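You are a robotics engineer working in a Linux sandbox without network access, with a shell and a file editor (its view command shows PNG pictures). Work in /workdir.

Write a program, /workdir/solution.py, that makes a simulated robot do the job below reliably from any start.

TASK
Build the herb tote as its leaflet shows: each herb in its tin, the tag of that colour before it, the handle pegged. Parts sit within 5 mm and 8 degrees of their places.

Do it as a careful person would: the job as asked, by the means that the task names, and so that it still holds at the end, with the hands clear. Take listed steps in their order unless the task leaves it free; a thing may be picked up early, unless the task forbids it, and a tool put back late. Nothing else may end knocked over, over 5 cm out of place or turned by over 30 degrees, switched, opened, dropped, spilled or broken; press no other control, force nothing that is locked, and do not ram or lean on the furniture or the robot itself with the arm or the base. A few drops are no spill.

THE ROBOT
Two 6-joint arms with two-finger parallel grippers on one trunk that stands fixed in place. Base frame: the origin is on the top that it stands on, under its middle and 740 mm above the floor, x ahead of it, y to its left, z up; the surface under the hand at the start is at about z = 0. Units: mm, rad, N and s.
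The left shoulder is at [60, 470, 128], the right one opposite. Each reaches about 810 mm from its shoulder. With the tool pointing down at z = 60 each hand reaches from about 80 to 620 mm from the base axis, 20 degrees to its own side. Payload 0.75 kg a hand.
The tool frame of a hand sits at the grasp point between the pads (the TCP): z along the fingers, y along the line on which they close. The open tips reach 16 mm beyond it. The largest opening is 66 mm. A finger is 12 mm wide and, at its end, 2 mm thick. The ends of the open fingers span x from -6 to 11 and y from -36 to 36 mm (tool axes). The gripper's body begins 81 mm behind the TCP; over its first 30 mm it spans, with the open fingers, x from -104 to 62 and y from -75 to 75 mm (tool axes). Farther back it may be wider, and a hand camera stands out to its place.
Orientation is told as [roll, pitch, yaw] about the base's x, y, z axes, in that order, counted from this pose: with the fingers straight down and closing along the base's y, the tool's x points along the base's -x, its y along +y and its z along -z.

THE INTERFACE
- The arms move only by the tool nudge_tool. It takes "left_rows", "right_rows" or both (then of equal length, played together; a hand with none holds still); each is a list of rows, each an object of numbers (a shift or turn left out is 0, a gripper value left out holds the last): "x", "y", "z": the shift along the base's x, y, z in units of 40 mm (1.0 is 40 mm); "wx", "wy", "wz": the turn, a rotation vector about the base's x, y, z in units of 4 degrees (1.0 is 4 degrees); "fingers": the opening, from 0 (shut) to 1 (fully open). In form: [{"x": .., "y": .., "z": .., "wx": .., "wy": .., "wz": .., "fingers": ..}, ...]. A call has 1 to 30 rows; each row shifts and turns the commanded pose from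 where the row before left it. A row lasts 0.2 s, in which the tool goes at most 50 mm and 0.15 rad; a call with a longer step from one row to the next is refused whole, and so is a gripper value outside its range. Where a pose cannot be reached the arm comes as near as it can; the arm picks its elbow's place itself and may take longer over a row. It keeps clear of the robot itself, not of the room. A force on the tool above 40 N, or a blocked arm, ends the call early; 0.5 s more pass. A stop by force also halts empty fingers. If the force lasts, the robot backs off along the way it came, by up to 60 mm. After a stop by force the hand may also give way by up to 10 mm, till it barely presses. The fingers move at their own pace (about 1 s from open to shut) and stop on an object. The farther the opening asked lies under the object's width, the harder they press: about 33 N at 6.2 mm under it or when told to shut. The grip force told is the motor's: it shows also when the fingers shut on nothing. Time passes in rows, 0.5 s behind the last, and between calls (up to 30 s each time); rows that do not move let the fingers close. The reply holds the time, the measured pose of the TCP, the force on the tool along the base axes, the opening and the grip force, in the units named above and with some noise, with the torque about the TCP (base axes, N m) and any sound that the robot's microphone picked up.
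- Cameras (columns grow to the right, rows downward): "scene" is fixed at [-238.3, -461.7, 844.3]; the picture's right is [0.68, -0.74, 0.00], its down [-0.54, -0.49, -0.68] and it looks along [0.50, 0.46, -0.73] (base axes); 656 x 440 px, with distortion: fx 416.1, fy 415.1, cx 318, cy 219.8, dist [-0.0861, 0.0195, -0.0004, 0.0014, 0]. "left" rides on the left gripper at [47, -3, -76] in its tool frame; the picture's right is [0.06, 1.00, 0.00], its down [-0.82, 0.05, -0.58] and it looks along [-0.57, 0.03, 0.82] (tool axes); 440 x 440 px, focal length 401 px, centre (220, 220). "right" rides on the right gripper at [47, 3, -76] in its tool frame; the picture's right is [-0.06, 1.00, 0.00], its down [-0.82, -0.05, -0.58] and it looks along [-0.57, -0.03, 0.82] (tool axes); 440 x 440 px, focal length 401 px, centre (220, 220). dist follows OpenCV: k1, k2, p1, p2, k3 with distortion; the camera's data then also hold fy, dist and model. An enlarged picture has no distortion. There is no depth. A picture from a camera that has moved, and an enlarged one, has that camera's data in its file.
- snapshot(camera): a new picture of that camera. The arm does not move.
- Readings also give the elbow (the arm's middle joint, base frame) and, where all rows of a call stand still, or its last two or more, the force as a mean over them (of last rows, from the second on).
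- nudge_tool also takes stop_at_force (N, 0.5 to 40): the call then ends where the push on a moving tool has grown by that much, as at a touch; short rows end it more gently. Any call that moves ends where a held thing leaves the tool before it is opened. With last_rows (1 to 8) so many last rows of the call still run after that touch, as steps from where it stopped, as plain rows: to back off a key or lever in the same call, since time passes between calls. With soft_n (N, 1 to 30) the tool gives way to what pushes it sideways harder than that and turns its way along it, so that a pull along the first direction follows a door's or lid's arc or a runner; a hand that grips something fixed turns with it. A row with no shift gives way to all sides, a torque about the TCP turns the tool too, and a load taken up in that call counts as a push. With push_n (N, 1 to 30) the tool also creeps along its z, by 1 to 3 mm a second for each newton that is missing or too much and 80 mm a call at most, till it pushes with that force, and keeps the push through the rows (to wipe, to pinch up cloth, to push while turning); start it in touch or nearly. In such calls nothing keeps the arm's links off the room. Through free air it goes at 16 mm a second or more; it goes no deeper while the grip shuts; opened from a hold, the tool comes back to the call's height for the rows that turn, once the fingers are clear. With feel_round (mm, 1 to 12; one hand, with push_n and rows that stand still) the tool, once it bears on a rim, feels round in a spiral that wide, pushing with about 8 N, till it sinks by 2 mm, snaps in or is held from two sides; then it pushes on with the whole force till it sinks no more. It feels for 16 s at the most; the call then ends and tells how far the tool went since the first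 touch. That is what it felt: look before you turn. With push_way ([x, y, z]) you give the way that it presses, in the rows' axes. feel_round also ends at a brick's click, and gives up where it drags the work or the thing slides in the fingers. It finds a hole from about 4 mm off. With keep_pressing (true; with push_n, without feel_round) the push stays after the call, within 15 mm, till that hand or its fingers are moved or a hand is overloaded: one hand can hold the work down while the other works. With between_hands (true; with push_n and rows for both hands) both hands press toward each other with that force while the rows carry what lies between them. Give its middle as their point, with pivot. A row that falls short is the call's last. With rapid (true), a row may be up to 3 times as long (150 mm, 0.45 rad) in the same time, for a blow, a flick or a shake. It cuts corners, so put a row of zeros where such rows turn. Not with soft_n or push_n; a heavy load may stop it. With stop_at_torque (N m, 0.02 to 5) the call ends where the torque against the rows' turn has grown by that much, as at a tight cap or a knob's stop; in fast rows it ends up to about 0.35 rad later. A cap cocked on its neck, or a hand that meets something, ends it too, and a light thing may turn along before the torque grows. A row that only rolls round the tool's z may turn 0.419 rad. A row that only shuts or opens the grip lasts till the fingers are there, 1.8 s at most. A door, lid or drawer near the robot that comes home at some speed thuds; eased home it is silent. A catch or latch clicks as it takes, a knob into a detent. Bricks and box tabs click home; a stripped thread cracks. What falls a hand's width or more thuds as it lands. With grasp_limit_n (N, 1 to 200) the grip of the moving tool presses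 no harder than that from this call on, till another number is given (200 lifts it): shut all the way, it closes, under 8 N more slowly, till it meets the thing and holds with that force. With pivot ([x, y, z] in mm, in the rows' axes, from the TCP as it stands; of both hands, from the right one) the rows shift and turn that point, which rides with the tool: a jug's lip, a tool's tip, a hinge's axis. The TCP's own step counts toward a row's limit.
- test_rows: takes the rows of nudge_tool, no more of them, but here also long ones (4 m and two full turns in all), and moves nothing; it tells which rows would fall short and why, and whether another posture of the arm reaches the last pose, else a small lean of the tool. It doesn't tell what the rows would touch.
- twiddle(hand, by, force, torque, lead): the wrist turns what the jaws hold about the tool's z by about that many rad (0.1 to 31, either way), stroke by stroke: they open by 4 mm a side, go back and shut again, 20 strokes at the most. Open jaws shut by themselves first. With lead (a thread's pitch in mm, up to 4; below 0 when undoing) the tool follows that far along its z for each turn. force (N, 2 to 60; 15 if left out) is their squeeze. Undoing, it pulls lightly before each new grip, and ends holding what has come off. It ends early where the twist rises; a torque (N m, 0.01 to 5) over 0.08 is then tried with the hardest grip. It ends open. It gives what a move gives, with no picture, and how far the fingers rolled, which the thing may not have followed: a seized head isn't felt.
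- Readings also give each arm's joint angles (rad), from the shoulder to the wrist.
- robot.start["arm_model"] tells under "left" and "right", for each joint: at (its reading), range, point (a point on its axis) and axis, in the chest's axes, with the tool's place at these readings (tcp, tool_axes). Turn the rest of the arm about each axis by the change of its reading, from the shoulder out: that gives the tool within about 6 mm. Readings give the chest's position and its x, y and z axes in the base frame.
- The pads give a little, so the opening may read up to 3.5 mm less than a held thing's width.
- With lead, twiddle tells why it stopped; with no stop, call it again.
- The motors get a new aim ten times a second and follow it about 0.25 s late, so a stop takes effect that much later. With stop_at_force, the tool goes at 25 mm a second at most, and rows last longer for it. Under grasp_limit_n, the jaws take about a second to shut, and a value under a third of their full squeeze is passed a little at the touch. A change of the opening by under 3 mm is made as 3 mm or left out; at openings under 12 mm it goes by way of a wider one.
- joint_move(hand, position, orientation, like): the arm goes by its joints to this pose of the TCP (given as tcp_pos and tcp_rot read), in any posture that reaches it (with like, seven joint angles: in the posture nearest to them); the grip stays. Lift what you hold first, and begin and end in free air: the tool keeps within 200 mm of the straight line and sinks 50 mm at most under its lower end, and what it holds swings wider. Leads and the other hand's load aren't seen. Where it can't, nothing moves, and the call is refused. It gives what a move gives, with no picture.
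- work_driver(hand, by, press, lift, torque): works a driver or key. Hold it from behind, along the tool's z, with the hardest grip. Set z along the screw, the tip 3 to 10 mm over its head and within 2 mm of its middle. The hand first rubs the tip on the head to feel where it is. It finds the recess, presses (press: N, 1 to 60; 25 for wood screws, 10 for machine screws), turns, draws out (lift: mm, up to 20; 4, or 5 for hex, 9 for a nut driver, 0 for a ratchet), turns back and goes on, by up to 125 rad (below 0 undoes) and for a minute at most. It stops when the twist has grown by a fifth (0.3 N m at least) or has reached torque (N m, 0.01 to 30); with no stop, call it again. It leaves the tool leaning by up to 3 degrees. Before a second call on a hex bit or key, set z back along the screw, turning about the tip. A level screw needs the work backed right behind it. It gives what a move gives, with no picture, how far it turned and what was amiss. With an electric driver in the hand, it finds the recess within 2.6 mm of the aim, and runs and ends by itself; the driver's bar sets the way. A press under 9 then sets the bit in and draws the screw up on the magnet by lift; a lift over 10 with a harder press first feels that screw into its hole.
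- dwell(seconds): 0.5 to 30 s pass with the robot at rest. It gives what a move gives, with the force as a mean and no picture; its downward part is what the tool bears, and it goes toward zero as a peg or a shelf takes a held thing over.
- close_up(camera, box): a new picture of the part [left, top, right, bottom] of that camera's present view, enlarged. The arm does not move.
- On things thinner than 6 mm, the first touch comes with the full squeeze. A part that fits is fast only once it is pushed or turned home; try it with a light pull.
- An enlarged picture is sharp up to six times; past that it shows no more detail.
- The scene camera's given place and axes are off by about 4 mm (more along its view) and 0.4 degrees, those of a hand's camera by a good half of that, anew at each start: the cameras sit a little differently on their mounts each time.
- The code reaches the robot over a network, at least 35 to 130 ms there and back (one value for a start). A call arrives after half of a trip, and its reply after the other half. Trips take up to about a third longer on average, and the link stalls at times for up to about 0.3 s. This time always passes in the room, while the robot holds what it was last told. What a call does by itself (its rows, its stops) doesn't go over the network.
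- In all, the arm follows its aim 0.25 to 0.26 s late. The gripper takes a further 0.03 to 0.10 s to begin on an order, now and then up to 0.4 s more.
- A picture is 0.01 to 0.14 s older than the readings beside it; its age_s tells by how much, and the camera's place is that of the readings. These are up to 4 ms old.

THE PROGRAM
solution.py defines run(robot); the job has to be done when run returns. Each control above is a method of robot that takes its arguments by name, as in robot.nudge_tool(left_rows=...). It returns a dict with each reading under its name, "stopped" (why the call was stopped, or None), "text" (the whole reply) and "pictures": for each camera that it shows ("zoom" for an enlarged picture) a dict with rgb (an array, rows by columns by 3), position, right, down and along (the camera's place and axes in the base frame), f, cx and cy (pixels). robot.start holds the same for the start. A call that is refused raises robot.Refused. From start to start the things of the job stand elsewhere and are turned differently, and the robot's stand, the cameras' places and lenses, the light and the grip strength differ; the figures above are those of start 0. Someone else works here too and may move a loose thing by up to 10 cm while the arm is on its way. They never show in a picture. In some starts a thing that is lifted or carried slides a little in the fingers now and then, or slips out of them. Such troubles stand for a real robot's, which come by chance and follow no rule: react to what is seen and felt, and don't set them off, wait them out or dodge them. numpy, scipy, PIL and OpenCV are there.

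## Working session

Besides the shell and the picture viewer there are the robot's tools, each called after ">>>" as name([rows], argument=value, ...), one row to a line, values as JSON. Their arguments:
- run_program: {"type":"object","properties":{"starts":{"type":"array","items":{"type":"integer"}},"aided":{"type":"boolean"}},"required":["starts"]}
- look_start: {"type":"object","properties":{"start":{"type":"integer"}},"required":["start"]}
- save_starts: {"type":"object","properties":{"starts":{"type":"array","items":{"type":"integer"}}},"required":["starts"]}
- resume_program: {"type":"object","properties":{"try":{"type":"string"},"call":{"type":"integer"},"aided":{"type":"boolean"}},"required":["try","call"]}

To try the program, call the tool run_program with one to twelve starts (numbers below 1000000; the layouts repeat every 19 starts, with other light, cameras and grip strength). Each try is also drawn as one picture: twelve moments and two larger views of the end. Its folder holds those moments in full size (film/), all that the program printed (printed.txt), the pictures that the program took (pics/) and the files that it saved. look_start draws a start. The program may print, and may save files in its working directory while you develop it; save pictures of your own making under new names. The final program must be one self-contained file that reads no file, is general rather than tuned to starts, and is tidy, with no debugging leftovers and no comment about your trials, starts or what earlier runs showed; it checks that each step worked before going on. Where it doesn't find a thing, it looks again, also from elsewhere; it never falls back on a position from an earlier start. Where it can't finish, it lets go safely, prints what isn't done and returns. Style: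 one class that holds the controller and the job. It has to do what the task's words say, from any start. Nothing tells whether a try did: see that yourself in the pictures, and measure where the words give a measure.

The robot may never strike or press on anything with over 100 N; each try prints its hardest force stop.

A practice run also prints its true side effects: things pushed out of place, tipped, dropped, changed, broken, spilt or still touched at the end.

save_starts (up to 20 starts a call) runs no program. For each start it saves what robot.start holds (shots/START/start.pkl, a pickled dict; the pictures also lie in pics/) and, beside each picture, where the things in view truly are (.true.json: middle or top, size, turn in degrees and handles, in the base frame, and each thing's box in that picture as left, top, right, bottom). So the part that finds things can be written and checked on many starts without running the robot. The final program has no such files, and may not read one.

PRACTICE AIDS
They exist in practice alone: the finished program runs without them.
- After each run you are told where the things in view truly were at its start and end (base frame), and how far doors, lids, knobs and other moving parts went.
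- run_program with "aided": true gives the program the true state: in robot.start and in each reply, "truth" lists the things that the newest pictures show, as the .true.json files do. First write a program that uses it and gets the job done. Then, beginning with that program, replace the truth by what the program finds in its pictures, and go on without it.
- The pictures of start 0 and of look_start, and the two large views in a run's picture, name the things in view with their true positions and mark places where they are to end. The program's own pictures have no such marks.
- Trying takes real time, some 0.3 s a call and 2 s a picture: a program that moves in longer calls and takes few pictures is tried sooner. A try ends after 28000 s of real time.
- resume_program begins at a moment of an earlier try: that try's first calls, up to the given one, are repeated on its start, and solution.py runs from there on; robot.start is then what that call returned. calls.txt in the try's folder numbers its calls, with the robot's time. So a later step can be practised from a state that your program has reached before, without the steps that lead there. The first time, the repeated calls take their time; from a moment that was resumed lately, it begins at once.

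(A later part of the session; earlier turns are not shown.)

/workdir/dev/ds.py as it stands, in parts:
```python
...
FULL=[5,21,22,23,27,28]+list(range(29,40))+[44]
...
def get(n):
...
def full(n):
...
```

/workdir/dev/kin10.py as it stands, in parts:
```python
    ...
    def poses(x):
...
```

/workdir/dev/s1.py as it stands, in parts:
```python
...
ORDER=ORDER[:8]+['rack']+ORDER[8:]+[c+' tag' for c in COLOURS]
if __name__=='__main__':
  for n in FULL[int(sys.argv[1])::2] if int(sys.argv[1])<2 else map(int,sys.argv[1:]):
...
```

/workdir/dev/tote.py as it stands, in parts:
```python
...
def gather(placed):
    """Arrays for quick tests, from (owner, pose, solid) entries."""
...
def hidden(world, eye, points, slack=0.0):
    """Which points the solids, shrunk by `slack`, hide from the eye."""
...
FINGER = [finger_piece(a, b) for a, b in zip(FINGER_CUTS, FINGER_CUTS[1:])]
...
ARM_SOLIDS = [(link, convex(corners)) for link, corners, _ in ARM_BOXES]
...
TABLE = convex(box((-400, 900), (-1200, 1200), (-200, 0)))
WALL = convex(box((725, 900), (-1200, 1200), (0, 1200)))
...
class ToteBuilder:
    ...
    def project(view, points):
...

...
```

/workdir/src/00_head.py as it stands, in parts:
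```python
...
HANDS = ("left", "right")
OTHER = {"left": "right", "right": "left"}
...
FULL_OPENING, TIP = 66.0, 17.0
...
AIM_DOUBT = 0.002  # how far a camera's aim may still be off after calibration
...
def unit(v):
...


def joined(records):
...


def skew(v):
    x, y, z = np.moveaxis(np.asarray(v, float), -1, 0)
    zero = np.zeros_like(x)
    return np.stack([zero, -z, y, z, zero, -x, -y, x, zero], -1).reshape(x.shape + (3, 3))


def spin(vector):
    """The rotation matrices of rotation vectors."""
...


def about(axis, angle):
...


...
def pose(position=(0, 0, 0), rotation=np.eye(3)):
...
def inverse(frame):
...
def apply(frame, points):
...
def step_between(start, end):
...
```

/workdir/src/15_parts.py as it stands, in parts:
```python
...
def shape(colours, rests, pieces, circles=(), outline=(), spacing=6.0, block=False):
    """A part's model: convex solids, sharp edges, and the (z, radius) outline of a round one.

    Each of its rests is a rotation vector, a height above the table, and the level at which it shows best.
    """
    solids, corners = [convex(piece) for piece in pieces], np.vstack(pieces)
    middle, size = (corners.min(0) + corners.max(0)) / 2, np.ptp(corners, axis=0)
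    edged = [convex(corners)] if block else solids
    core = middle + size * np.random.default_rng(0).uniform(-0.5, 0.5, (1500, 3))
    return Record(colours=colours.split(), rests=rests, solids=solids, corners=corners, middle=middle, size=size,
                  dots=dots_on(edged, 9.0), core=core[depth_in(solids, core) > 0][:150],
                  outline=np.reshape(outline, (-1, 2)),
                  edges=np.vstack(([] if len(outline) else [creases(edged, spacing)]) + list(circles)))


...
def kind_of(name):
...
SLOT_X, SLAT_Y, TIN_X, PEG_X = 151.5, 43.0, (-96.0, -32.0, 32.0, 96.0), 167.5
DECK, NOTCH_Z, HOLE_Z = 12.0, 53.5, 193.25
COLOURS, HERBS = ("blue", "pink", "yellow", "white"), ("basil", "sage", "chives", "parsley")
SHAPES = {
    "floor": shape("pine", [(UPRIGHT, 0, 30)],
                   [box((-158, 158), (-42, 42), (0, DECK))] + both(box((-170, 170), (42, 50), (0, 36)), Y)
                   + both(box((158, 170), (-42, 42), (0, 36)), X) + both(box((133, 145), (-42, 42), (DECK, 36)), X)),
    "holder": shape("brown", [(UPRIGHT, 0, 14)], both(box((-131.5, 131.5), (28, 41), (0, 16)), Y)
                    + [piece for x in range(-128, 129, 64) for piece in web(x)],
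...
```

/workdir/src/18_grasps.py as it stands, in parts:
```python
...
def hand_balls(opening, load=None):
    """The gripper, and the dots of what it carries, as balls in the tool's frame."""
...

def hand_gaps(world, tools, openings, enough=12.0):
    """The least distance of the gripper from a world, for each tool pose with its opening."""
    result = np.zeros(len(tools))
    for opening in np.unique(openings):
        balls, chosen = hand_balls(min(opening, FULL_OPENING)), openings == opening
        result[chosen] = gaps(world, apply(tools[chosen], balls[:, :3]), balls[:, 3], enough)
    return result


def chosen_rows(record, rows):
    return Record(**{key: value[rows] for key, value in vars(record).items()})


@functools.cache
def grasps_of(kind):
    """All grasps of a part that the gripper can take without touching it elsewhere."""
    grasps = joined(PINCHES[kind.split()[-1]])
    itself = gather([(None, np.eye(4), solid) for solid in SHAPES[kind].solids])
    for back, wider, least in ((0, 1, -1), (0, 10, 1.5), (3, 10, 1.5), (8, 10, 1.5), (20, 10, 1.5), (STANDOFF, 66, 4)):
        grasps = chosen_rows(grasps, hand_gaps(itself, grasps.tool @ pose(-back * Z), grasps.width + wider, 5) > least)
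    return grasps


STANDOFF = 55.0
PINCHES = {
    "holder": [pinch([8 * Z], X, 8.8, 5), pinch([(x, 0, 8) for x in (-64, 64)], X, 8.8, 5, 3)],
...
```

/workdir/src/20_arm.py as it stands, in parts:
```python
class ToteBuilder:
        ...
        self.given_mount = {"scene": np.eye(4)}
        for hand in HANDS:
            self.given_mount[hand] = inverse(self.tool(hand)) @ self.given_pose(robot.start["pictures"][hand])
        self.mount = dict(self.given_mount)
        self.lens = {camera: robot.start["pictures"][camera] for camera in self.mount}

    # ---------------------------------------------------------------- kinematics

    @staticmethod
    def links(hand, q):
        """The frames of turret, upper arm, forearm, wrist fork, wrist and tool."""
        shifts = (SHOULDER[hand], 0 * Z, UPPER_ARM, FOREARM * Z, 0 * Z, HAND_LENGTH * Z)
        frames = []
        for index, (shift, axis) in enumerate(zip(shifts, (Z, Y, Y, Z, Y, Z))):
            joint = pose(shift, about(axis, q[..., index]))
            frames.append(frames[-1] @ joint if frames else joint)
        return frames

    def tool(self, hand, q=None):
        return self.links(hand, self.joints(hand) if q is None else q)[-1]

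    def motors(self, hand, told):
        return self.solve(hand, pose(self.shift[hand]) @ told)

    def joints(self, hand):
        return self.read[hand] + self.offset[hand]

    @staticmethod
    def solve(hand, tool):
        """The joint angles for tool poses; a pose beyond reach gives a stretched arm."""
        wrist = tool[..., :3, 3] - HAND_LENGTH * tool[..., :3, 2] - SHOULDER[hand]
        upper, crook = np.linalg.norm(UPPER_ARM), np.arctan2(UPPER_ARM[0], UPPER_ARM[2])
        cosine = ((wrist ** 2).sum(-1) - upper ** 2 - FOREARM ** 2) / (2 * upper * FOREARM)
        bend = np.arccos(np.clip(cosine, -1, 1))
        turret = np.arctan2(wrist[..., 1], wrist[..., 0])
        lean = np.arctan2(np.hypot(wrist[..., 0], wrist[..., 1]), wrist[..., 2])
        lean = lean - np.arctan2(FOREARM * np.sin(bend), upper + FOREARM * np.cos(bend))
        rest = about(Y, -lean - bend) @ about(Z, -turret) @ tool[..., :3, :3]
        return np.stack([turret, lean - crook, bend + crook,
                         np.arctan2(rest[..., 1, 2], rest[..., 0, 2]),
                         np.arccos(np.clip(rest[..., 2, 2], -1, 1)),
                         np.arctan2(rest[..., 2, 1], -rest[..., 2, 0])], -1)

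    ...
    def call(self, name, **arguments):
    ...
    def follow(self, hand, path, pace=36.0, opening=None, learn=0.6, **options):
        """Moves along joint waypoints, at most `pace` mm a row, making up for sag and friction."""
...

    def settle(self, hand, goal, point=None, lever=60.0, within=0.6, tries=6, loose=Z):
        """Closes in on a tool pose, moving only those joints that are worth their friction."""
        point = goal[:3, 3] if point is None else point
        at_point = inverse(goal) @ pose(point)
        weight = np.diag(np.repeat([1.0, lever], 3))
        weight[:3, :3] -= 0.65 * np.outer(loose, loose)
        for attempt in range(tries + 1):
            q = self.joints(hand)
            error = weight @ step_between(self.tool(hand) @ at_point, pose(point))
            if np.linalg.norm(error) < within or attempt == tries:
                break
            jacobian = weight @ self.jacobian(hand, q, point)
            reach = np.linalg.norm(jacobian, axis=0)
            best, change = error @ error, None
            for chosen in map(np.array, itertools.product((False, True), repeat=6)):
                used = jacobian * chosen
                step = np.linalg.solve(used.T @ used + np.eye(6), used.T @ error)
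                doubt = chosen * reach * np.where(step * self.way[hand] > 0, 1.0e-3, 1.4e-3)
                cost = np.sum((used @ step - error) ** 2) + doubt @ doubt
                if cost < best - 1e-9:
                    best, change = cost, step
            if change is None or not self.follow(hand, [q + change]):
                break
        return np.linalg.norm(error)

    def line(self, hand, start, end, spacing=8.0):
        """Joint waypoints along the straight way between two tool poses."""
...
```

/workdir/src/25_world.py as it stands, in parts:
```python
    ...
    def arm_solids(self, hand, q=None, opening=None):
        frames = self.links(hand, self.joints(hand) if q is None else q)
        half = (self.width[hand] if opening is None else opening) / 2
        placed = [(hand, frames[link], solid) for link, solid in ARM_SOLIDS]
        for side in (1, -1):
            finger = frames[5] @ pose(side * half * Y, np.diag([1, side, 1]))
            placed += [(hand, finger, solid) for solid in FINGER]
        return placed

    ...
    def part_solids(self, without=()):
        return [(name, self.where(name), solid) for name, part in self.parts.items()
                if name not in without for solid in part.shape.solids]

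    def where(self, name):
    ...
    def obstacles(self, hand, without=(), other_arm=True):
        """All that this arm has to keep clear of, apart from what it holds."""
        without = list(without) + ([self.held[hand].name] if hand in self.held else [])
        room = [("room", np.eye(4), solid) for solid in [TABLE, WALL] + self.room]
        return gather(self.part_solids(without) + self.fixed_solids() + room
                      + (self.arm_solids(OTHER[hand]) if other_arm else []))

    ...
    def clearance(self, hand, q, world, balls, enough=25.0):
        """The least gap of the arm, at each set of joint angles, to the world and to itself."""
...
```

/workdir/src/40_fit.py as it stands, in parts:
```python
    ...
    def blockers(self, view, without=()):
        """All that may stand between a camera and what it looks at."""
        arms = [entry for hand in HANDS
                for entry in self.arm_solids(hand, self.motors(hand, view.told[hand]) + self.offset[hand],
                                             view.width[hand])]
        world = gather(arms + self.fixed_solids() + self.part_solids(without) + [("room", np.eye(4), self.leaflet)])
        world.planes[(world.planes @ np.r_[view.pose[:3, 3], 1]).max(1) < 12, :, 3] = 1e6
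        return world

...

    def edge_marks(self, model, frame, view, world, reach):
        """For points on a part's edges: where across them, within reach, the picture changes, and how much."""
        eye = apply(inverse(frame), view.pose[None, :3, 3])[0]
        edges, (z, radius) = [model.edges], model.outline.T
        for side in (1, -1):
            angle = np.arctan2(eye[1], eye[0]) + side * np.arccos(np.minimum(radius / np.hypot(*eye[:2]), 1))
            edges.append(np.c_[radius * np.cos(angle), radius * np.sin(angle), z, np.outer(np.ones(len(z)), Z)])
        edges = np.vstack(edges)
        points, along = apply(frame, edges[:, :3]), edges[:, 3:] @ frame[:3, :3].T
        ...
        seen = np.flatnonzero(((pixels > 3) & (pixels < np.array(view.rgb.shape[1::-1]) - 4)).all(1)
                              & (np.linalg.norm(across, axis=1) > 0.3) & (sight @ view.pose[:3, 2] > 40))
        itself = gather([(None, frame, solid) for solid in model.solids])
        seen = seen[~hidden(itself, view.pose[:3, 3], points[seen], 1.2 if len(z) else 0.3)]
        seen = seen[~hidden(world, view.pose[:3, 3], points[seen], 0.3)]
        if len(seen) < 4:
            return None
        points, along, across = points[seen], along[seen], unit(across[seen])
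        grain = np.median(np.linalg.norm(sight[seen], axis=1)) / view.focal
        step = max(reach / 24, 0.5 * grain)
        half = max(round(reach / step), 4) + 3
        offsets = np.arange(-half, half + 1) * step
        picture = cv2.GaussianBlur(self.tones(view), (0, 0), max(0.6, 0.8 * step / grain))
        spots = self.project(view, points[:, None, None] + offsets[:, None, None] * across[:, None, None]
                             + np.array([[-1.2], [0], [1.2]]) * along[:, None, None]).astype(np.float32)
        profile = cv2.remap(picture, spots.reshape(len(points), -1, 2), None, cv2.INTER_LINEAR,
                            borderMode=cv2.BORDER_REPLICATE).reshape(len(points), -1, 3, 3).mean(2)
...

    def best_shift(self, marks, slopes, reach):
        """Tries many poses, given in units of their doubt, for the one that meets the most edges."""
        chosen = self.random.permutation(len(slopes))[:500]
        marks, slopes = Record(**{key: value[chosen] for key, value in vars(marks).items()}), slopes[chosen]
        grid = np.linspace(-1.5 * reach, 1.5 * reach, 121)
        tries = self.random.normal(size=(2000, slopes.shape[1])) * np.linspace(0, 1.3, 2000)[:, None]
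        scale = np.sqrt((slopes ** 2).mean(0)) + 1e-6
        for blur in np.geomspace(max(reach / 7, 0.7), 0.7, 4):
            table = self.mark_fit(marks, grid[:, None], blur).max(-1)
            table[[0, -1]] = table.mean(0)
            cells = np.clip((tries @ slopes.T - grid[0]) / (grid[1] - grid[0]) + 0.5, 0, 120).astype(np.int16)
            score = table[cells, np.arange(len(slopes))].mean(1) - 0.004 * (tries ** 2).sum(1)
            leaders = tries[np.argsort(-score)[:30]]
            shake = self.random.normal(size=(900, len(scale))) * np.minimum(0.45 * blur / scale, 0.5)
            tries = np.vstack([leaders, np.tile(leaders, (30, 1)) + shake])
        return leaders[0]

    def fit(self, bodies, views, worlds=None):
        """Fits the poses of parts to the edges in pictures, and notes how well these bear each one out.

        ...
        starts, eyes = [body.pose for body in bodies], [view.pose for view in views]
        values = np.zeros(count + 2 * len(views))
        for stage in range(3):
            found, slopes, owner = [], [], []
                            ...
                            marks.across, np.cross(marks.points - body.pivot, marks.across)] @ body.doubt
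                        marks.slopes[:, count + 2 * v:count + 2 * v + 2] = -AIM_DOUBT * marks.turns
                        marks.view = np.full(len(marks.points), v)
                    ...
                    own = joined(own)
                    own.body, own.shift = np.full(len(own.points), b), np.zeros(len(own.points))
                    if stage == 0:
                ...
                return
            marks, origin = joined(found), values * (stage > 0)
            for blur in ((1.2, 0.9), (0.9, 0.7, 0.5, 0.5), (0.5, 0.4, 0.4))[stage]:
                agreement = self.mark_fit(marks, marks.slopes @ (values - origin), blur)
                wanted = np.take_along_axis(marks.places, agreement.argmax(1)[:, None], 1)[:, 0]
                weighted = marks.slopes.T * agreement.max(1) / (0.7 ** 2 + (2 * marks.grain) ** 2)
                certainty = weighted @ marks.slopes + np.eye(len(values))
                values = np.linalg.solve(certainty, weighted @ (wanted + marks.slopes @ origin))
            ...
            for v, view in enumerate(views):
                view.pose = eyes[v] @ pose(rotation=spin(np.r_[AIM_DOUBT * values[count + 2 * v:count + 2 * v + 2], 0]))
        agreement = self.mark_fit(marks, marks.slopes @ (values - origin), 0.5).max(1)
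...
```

```bash
cd /workdir; python3 - <<'E'
p='src/40_fit.py'; s=open(p).read()
i=s.index("    def edge_marks("); j=s.index("        grain = np.median")
s=s[:i]+'''    @staticmethod
    def edges_of(model, frame, eye):
        """Points on a part's edges and outline as seen from an eye, and the edges' directions."""
        local = apply(inverse(frame), eye)
        edges, (z, radius) = [model.edges], model.outline.T
        for side in (1, -1):
            angle = np.arctan2(local[1], local[0]) + side * np.arccos(np.minimum(radius / np.hypot(*local[:2]), 1))
            edges.append(np.c_[radius * np.cos(angle), radius * np.sin(angle), z, np.outer(np.ones(len(z)), Z)])
        edges = np.vstack(edges)
        return apply(frame, edges[:, :3]), edges[:, 3:] @ frame[:3, :3].T

    def edge_marks(self, model, frame, view, world, reach):
        """For points on a part's edges: where across them, within reach, the picture changes, and how much."""
        eye = view.pose[:3, 3]
        points, along = self.edges_of(model, frame, eye)
        pixels, sight = self.project(view, points), points - eye
        across = np.cross(unit(sight), along)
        seen = np.flatnonzero(((pixels > 3) & (pixels < np.array(view.rgb.shape[1::-1]) - 4)).all(1)
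                              & (np.linalg.norm(across, axis=1) > 0.3) & (sight @ view.pose[:3, 2] > 40))
        if len(seen):
            seen = seen[~hidden(model.bulk, apply(inverse(frame), eye), apply(inverse(frame), points[seen]),
                                1.2 if len(model.outline) else 0.3)]
            seen = seen[~hidden(world, eye, points[seen], 0.3)]
        if len(seen) < 4:
            return None
        points, along, across = points[seen], along[seen], unit(across[seen])
'''+s[j:]
s=s.replace('''        values = np.zeros(count + 2 * len(views))
''','''        values, mixed = np.zeros(count + 2 * len(views)), len({view.camera for view in views}) > 1
        wobble = [np.hypot(AIM_DOUBT, mixed * 1.2 / np.linalg.norm(eye[:3, 3] - bodies[0].pivot)) for eye in eyes]
''')
s=s.replace("= -AIM_DOUBT * marks.turns","= -wobble[v] * marks.turns").replace("spin(np.r_[AIM_DOUBT * values[count + 2 * v:count + 2 * v + 2], 0])","spin(np.r_[wobble[v] * values[count + 2 * v:][:2], 0])")
s=s.replace("own.body, own.shift = np.full(len(own.points), b), np.zeros(len(own.points))","own.body = np.full(len(own.points), b)")
s=s.replace('''            marks, origin = joined(found), values * (stage > 0)
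''','''            marks, origin = joined(found), values * (stage > 0)
            for v in np.unique(marks.view) if stage == 0 and mixed and len(views) < 15 else ():
                own = chosen_rows(marks, marks.view == v)
                own.places = own.places - (own.slopes @ values)[:, None]
                values[count + 2 * v:][:2] = self.best_shift(own, own.slopes[:, count + 2 * v:][:, :2], 4.0, 0.02)
''')
s=s.replace("def best_shift(self, marks, slopes, reach):","def best_shift(self, marks, slopes, reach, caution=0.004):").replace("- 0.004 * (tries ** 2)","- caution * (tries ** 2)")
s=s.replace("marks, slopes = Record(**{key: value[chosen] for key, value in vars(marks).items()}), slopes[chosen]","marks, slopes = chosen_rows(marks, chosen), slopes[chosen]")
s=s.replace('''        arms = [entry for hand in HANDS''','''        arms = [entry for hand in HANDS''')
open(p,'w').write(s)
p='src/15_parts.py'; s=open(p).read()
s=s.replace("                  outline=np.reshape(outline, (-1, 2)),","                  outline=np.reshape(outline, (-1, 2)), bulk=gather([(None, np.eye(4), solid) for solid in solids]),")
open(p,'w').write(s)
p='src/18_grasps.py'; s=open(p).read()
s=s.replace('''def chosen_rows(record, rows):
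    return Record(**{key: value[rows] for key, value in vars(record).items()})


''','').replace('''    itself = gather([(None, np.eye(4), solid) for solid in SHAPES[kind].solids])
''','').replace("grasps = chosen_rows(grasps, hand_gaps(itself, grasps.tool @ pose(-back * Z), grasps.width + wider, 5) > least)","gap = hand_gaps(SHAPES[kind].bulk, grasps.tool @ pose(-back * Z), grasps.width + wider, 5)\n        grasps = chosen_rows(grasps, gap > least)")
open(p,'w').write(s)
p='src/00_head.py'; s=open(p).read()
s=s.replace('''def skew(''','''def chosen_rows(record, rows):
    return Record(**{key: value[rows] for key, value in vars(record).items()})


def skew(''')
open(p,'w').write(s)
p='src/20_arm.py'; s=open(p).read()
i=s.index("    def settle("); j=s.index("            reach = np.linalg.norm(jacobian")
s=s[:i]+'''    def settle(self, hand, goal, points, within=0.6, tries=6, loose=Z):
        """Brings points of the tool to where they are at a goal pose, moving only joints worth their friction."""
        point, squash = apply(goal, points.mean(0)), np.eye(3) - 0.65 * np.outer(loose, loose)
        levers = np.vstack([squash @ np.c_[np.eye(3), -skew(arm)] for arm in apply(goal, points) - point])
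        weight = np.linalg.cholesky(levers.T @ levers / len(points) + np.diag(np.repeat([0, 400], 3))).T
        for attempt in range(tries + 1):
            q = self.joints(hand)
            error = weight @ step_between(self.tool(hand) @ pose(points.mean(0)), goal @ pose(points.mean(0)))
            if np.linalg.norm(error) < within or attempt == tries:
                break
            jacobian = weight @ self.jacobian(hand, q, point)
'''+s[j:]
s+='''
    def glide(self, hand, goal, pace=14.0, **options):
        return self.follow(hand, self.line(hand, self.tool(hand), goal), pace, **options)

    def set_fingers(self, hand, opening, **options):
        rows = [{"fingers": float(np.clip(opening / FULL_OPENING, 0, 1))}, {}, {}]
        self.call("nudge_tool", **{hand + "_rows": rows}, **options)
'''
open(p,'w').write(s)
p='src/25_world.py'; s=open(p).read()
s=s.replace("for solid in [TABLE, WALL] + self.room]","for solid in [TABLE, WALL] + self.room]")
s=s.replace("for solid in part.shape.solids]","for solid in part.shape.solids]")
open(p,'w').write(s)
E
cat > src/19_places.py <<'E'


# -------------------------------------------------------------------- the leaflet

def fitting(base, at, mouth, drops, turns, spots, feature=(0, 0, 0)):
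    """Where a part belongs: at a spot of its base, or midway between the same feature of two bases.

    It first meets the base `mouth` above that place, may be let go `drops` above it, and looks the same after any of
    the turns. Its spots are where it has to fit.
    """
    return Record(base=base, at=np.array(at, float), mouth=mouth, drops=drops, turns=pose(rotation=turns),
                  spots=np.array(spots, float), feature=np.array(feature, float))


ONE_WAY, TWO_WAYS, ANY_WAY = (about(Z, np.arange(count) * 2 * np.pi / count) for count in (1, 2, 24))
BOARDS = ("board 1", "board 2")
PLACES = {"holder": fitting(("floor",), DECK * Z, 24, (0,), TWO_WAYS, [-120 * X, 120 * X])}
for name, x in zip(BOARDS, (-SLOT_X, SLOT_X)):
    PLACES[name] = fitting(("floor",), (x, 0, DECK), 24, (0,), TWO_WAYS, [-25 * Y, 25 * Y])
for colour, x in zip(COLOURS, TIN_X):
    PLACES[colour + " tin"] = fitting(("holder",), x * X, 16, (0, 6), ANY_WAY, [0 * Z])
for herb, colour in zip(HERBS, COLOURS):
    PLACES[herb] = fitting((colour + " tin",), 2 * Z, 78, (22, 28, 36, 46), ANY_WAY, [0 * Z])
for name, y in (("slat 1", SLAT_Y), ("slat 2", -SLAT_Y)):
    PLACES[name] = fitting(BOARDS, -12 * Z, 32.5, (0, 7, 14), TWO_WAYS, [(x, 0, 8) for x in (-SLOT_X, SLOT_X)],
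                           (0, y, NOTCH_Z))
for colour, x in zip(COLOURS, TIN_X):
    PLACES[colour + " tag"] = fitting(("slat 2",), (x, -5.25, 32.2), 21, (0, 5), ONE_WAY, [(0, 5, -10)])
PLACES["handle"] = fitting(BOARDS, -1.25 * Z, 0, (0,), np.vstack([TWO_WAYS, TWO_WAYS @ about(X, np.pi)]),
                           [-175 * X, 175 * X], HOLE_Z * Z)
for name, x in (("peg 1", -PEG_X), ("peg 2", PEG_X)):
    PLACES[name] = fitting(("handle",), (x, 0, -11), 18, (0, 5, 10), ANY_WAY, [0 * Z])
E
cat > src/50_plan.py <<'E'

    # ---------------------------------------------------------------- planning

    def seat(self, name):
        """The pose in which a part belongs, as its base stands now."""
        place = PLACES[name]
        frames = [self.where(base) @ pose(place.feature) for base in place.base]
        if len(frames) == 2:
            along = unit(frames[1][:3, 3] - frames[0][:3, 3])
            across = unit(np.cross(Z, along))
            frames = [pose((frames[0][:3, 3] + frames[1][:3, 3]) / 2, np.c_[along, across, np.cross(along, across)])]
        return frames[0] @ pose(place.at)

    def goal(self, name):
        """The poses in which a part may end, and the ways there as moves of those poses."""
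        place, seat = PLACES[name], self.seat(name)
        if name == "handle":
            ways = [Record(moves=self.threading(seat, end), cost=0, end=end) for end in (-1, 1)]
        else:
            heights = place.mouth + np.array([45, HOVER, 0])
            ways = [Record(moves=pose(np.outer(np.r_[heights, (place.mouth + drop) / 2, drop], Z)), drop=drop,
                           cost=0.15 * (drop - place.drops[0])) for drop in place.drops]
        return Record(seats=seat @ place.turns, ways=ways)

    def strain(self, hand, q):
        """How awkward postures are: stretched, folded, straight at the wrist or near a limit."""
        leeway = self.leeway(hand, q)
        excess = np.stack([1.0 - q[..., 2], q[..., 2] - 2.3, 0.7 - q[..., 4], 0.6 - 2 * leeway]) / 0.3
        return np.where(leeway > 0.07, (np.maximum(excess, 0) ** 2).sum(0), np.inf)

    def effort(self, hand, world, stops, widths):
        """What it costs to pass through stops, each given as tool poses and the fingers' play about the part."""
        postures = [self.solve(hand, tools) for tools, _ in stops]
        cost, least = np.max([self.strain(hand, q) for q in postures], 0), np.full(len(widths), 14.0)
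        for q, (_, play) in zip(postures, stops):
            for width in np.unique(widths):
                rows = np.flatnonzero(np.isfinite(cost) & (widths == width) & (least > 1))
                if len(rows):
                    balls = hand_balls(min(width + play, FULL_OPENING))
                    least[rows] = np.minimum(least[rows], self.clearance(hand, q[rows], world, balls, 14))
        return np.where(least > 1, cost + 32 / np.maximum(least, 1) ** 2, np.inf)

    def pickings(self, hand, name, grasps):
        """For each grasp: the cost of picking the part up that way, and the play to open the fingers by."""
        world, tools = self.obstacles(hand, [name], other_arm=False), self.where(name) @ grasps.tool
        costs = []
        for play in PLAYS:
            stops = [(tools @ pose(-back * Z), play) for back in (0, 18, STANDOFF)] + [(pose(LIFT * Z) @ tools, 0)]
            costs.append(self.effort(hand, world, stops, grasps.width) + 128 / play ** 2)
        return np.min(costs, 0) + grasps.cost, np.array(PLAYS)[np.argmin(costs, 0)]

    def placings(self, hand, name, grasps, goal):
        """For each grasp: the cost of setting the part in its place, with the numbers of the best way and seat."""
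        world, count = self.obstacles(hand, [name], other_arm=False), len(grasps.tool)
        tools, widths = (goal.seats[:, None] @ grasps.tool).reshape(-1, 4, 4), np.tile(grasps.width, len(goal.seats))
        keys = (tools.reshape(-1, 16) @ np.cos(np.arange(16)) + widths).round(4)
        _, first, back = np.unique(keys, return_index=True, return_inverse=True)
        costs = []
        for way in goal.ways:
            stops = [(way.moves[-1] @ tools[first] @ pose(-away * Z), RELEASE) for away in (0, 18, RETREAT)]
            stops += [(move @ tools[first], 0) for move in way.moves[:-1]]
            costs.append(self.effort(hand, world, stops, widths[first])[back] + way.cost)
        costs = np.reshape(costs, (-1, count))
        return costs.min(0) + grasps.cost, np.divmod(costs.argmin(0), len(goal.seats))

    def crowding(self, grasp, others):
        """What it costs a second hand to take each of some grasps while the first holds, and then leaves, the part."""
        solids = [entry for back in (0, 20, RETREAT)
                  for entry in hand_solids(grasp.tool @ pose(-back * Z), grasp.width + RELEASE)]
        world, least = gather(solids), np.full(len(others.tool), 14.0)
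        for back in (0, 12, 30, STANDOFF):
            rows = np.flatnonzero(least > 2.5)
            least[rows] = np.minimum(least[rows], hand_gaps(world, others.tool[rows] @ pose(-back * Z),
                                                            others.width[rows] + PLAYS[0], 14))
        return np.where(least > 2.5, 70 / np.maximum(least, 1) ** 2, np.inf)

    def meeting(self, name, giver, given, taken):
        """The cost and the part's pose of the best handover between two grasps, high over the table."""
        taker, count, model = OTHER[giver], 1500, self.parts[name].shape
        turns = Rotation.random(count, random_state=2).as_matrix()
        if len(model.outline) and model.size[0] > 30:
            turns = spin(self.random.normal(size=(count, 3)) * (0.25, 0.25, 0)) @ about(Z, np.arange(count))
        middle = (given.tool[:3, 3] + taken.tool[:3, 3]) / 2
        frames = pose(self.random.uniform((200, -110, 270), (420, 110, 430), (count, 3)), turns) @ pose(-middle)
        stops = [(hand, frames @ grasp.tool @ pose(-back * Z)) for hand, grasp in ((giver, given), (taker, taken))
                 for back in (0, STANDOFF)]
        postures = [self.solve(hand, tools) for hand, tools in stops]
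        cost = sum(self.strain(hand, q) for (hand, _), q in zip(stops, postures)) / 2
        cost += 6 * np.linalg.norm(((model.middle - middle) @ turns.transpose(0, 2, 1))[:, :2], axis=1) / 100
        world = self.obstacles(giver, [name], other_arm=False)
        for k in np.argsort(cost)[:25]:
            if not np.isfinite(cost[k]):
                break
            load = apply(inverse(given.tool), model.dots)
            links = gather(self.arm_solids(giver, postures[0][k])[:7] + self.arm_solids(giver, postures[1][k])[:7])
            taking = np.array([postures[2][k], postures[3][k]])
            if min(self.clearance(giver, postures[0][k], world, hand_balls(given.width, load)).min(),
                   self.clearance(taker, taking, world, hand_balls(FULL_OPENING)).min(),
                   self.clearance(taker, taking, links, hand_balls(FULL_OPENING)).min()) > 20:
                return cost[k], frames[k]
        return np.inf, None

    def best_few(self, costs, count):
        """The cheapest rows, with chance deciding between much alike ones."""
        rows = np.argsort(costs + 0.7 * self.random.random(len(costs)))[:count]
        return rows[np.isfinite(costs[rows])]

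    def plan(self, name, goal):
        """The cheapest chain of (hand, grasp) that takes a part from where it is to its goal, or None."""
        grasps, holder = grasps_of(kind_of(name)), self.holder_of(name)
        ends = {hand: self.placings(hand, name, grasps, goal)[0] for hand in HANDS}
        chains = []
        for hand in [holder] if holder else HANDS:
            if holder:
                firsts, costs = self.present_grasp(hand), np.zeros(1)
                last = self.placings(hand, name, firsts, goal)[0]
            else:
                firsts, last = Record(**vars(grasps)), ends[hand] - grasps.cost
                costs, firsts.play = self.pickings(hand, name, grasps)
            k = np.argmin(costs + last)
            chains.append(Record(cost=costs[k] + last[k], steps=[(hand, chosen_rows(firsts, k))], done=True))
            chains += [Record(cost=costs[k], steps=[(hand, chosen_rows(firsts, k))], done=False)
                       for k in self.best_few(costs, 8)]
        best = min((chain for chain in chains if chain.done), key=lambda chain: chain.cost)
        chains = [chain for chain in chains if not chain.done]
        for _ in range(2):
            finished, onward = [], []
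            for chain in sorted(chains, key=lambda chain: chain.cost)[:24]:
                taker = OTHER[chain.steps[-1][0]]
                if chain.cost + HANDOVER + min(ends[hand].min() for hand in HANDS) >= best.cost:
                    break
                rows = np.r_[self.best_few(ends[taker], 90), self.best_few(0.15 * grasps.cost, 70)]
                crowding = chain.cost + HANDOVER + self.crowding(chain.steps[-1][1], chosen_rows(grasps, rows))
                for group, costs in ((finished, crowding + ends[taker][rows]), (onward, crowding + grasps.cost[rows])):
                    group += [Record(cost=costs[k], steps=chain.steps + [(taker, chosen_rows(grasps, rows[k]))])
                              for k in self.best_few(costs, 4)]
            for chain in sorted(finished, key=lambda chain: chain.cost)[:20]:
                for (giver, given), (_, taken) in zip(chain.steps, chain.steps[1:]):
                    chain.cost += self.meeting(name, giver, given, taken)[0] if chain.cost < best.cost else 0
                best = chain if chain.cost < best.cost else best
            chains = onward
        return best if np.isfinite(best.cost) else None

    def holder_of(self, name):
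        return next((hand for hand, hold in self.held.items() if hold.name == name), None)

    def present_grasp(self, hand):
        hold = self.held[hand]
        return Record(tool=inverse(hold.grip)[None], width=np.array([hold.width]), cost=np.zeros(1))

    @staticmethod
    def threading(seat, end):
        """Moves of the handle: slanted over one board into the other's hole, levelled, and drawn back into the first."""
        hole = seat @ pose((end * SLOT_X, 0, 1.25))
        stages = ((-50, SLANT, 45), (-50, SLANT, 0), (0, SLANT, 0), (OVERSHOOT, SLANT, 0), (OVERSHOOT, 0, 0), (0, 0, 0))
        return np.array([pose(lift * Z) @ hole @ pose(rotation=about(Y, end * slant)) @ pose((end * (slide - SLOT_X), 0, 0))
                         @ inverse(seat) for slide, slant, lift in stages])
E
python3 - <<'E'
p='/workdir/src/18_grasps.py'; s=open(p).read()
s=s.replace("STANDOFF = 55.0\n","""STANDOFF, RETREAT, LIFT, HOVER = 55.0, 45.0, 40.0, 14.0
PLAYS, RELEASE = (16.0, 8.0), 8.0  # how much wider than a part the fingers open to take it, and to let it go
HANDOVER = 4.0  # its cost, against that of awkward postures and narrow gaps
SLANT, OVERSHOOT = 0.112, 43.0
""")
s=s.replace('''def hand_gaps(''','''def hand_solids(tool, opening):
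    fingers = [tool @ pose(side * min(opening, FULL_OPENING) / 2 * Y, np.diag([1, side, 1])) for side in (1, -1)]
    return ([(None, tool, solid) for link, solid in ARM_SOLIDS if link == 5]
            + [(None, finger, solid) for finger in fingers for solid in FINGER])


def hand_gaps(''')
s=s.replace('''    result = np.zeros(len(tools))
    for''','''    result = np.zeros(len(tools))
    for''')
open(p,'w').write(s)
p='/workdir/src/25_world.py'; s=open(p).read()
i=s.index("        half = (self.width"); j=s.index("    @staticmethod\n    def fixed_solids")
s=s[:i]+'''        return ([(hand, frames[link], solid) for link, solid in ARM_SOLIDS if link < 5]
                + hand_solids(frames[5], self.width[hand] if opening is None else opening))

'''+s[j:]
open(p,'w').write(s)
E
python3 dev/build.py; cd dev; cat > p1.py <<'E'
from ds import *
def desc(hand,g,P):
    T=P@g.tool; return f"{hand[0]} w{g.width:.0f} at{apply(g.tool,np.array([2.5,0,11])).round().astype(int).tolist()} t{np.degrees(np.arccos(-T[2,2])):.0f}".replace(', ',',')
def orient(s):
    F=s.parts['floor']
    if F.pose[:2,1]@F.pose[:2,3]<0: F.pose=F.pose@TWO_WAYS_P
TWO_WAYS_P=pose(rotation=about(Z,np.pi))
if __name__=='__main__':
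  only=os.environ.get('ONLY') if (os:=__import__('os')) else None
  for n in FULL[int(sys.argv[1])::2] if int(sys.argv[1])<2 else map(int,sys.argv[1:]):
    s,V=full(n); s.room=[s.leaflet]; orient(s); z=s.parts['floor'].pose[2,3]; row=[]
    for p in s.parts.values(): p.pose=pose(-z*Z)@p.pose
    for name in PLACES:
        if name not in s.parts: s.parts[name]=Record(shape=SHAPES[kind_of(name)],pose=s.seat(name)); row.append('  -  '); continue
        if not only or only in name:
            t=time.time(); c=s.plan(name,s.goal(name)); row.append(f"{c.cost:4.0f}{'abc'[len(c.steps)-1]}" if c else ' None')
            if only or int(sys.argv[1])>1: print(n,f'{name:10s} {time.time()-t:.1f}s',c and (round(float(c.cost),1),[desc(h,g,s.where(name) if k==0 else s.seat(name)) for k,(h,g) in enumerate(c.steps)]),flush=True)
        s.parts[name].pose=s.seat(name)
    if not only: print(f'{n:2d}',''.join(row),flush=True)
E
OMP_NUM_THREADS=1 python3 p1.py 21
```

```text
21 holder     0.1s (23.8, ['l w9 at[64,0,9] t0'])
21 board 1    0.1s (1.0, ['l w12 at[0,-3,160] t30'])
21 board 2    0.1s (2.0, ['l w42 at[-3,0,200] t60'])
21 blue tin   0.7s (0.8, ['r w52 at[-1,-1,65] t30'])
21 pink tin   0.8s (0.8, ['r w52 at[-1,0,65] t15'])
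21 yellow tin 0.9s (0.8, ['l w52 at[1,0,65] t15'])
21 white tin  0.7s (1.0, ['r w52 at[-1,0,65] t15'])
21 basil      0.9s (1.9, ['r w44 at[0,-1,66] t45'])
21 sage       1.1s (1.9, ['r w44 at[1,0,66] t60'])
21 chives     0.8s (1.9, ['r w44 at[0,1,66] t60'])
21 parsley    0.9s (2.2, ['r w44 at[0,0,66] t15'])
21 slat 1     0.1s None
21 slat 2     0.1s None
21 blue tag   0.5s (7.7, ['l w44 at[0,-2,-12] t39', 'r w3 at[1,-2,15] t20'])
21 pink tag   0.4s (6.5, ['l w44 at[0,-2,-12] t1', 'r w44 at[0,-2,12] t20'])
21 yellow tag 0.6s (7.3, ['l w3 at[0,-2,-15] t50', 'r w44 at[0,-2,12] t0'])
21 white tag  0.5s (7.1, ['l w44 at[0,-2,-12] t19', 'r w44 at[0,-2,12] t20'])
21 handle     0.3s (0.9, ['l w18 at[0,0,0] t40'])
21 peg 1      0.7s (4.2, ['l w14 at[0,0,33] t45'])
21 peg 2      1.1s (10.9, ['l w14 at[0,0,33] t0', 'r w14 at[0,0,33] t90'])
21   24a   1a   2a   1a   1a   1a   1a   2a   2a   2a   2a None None   8b   6b   7b   7b   1a   4a  11b
```

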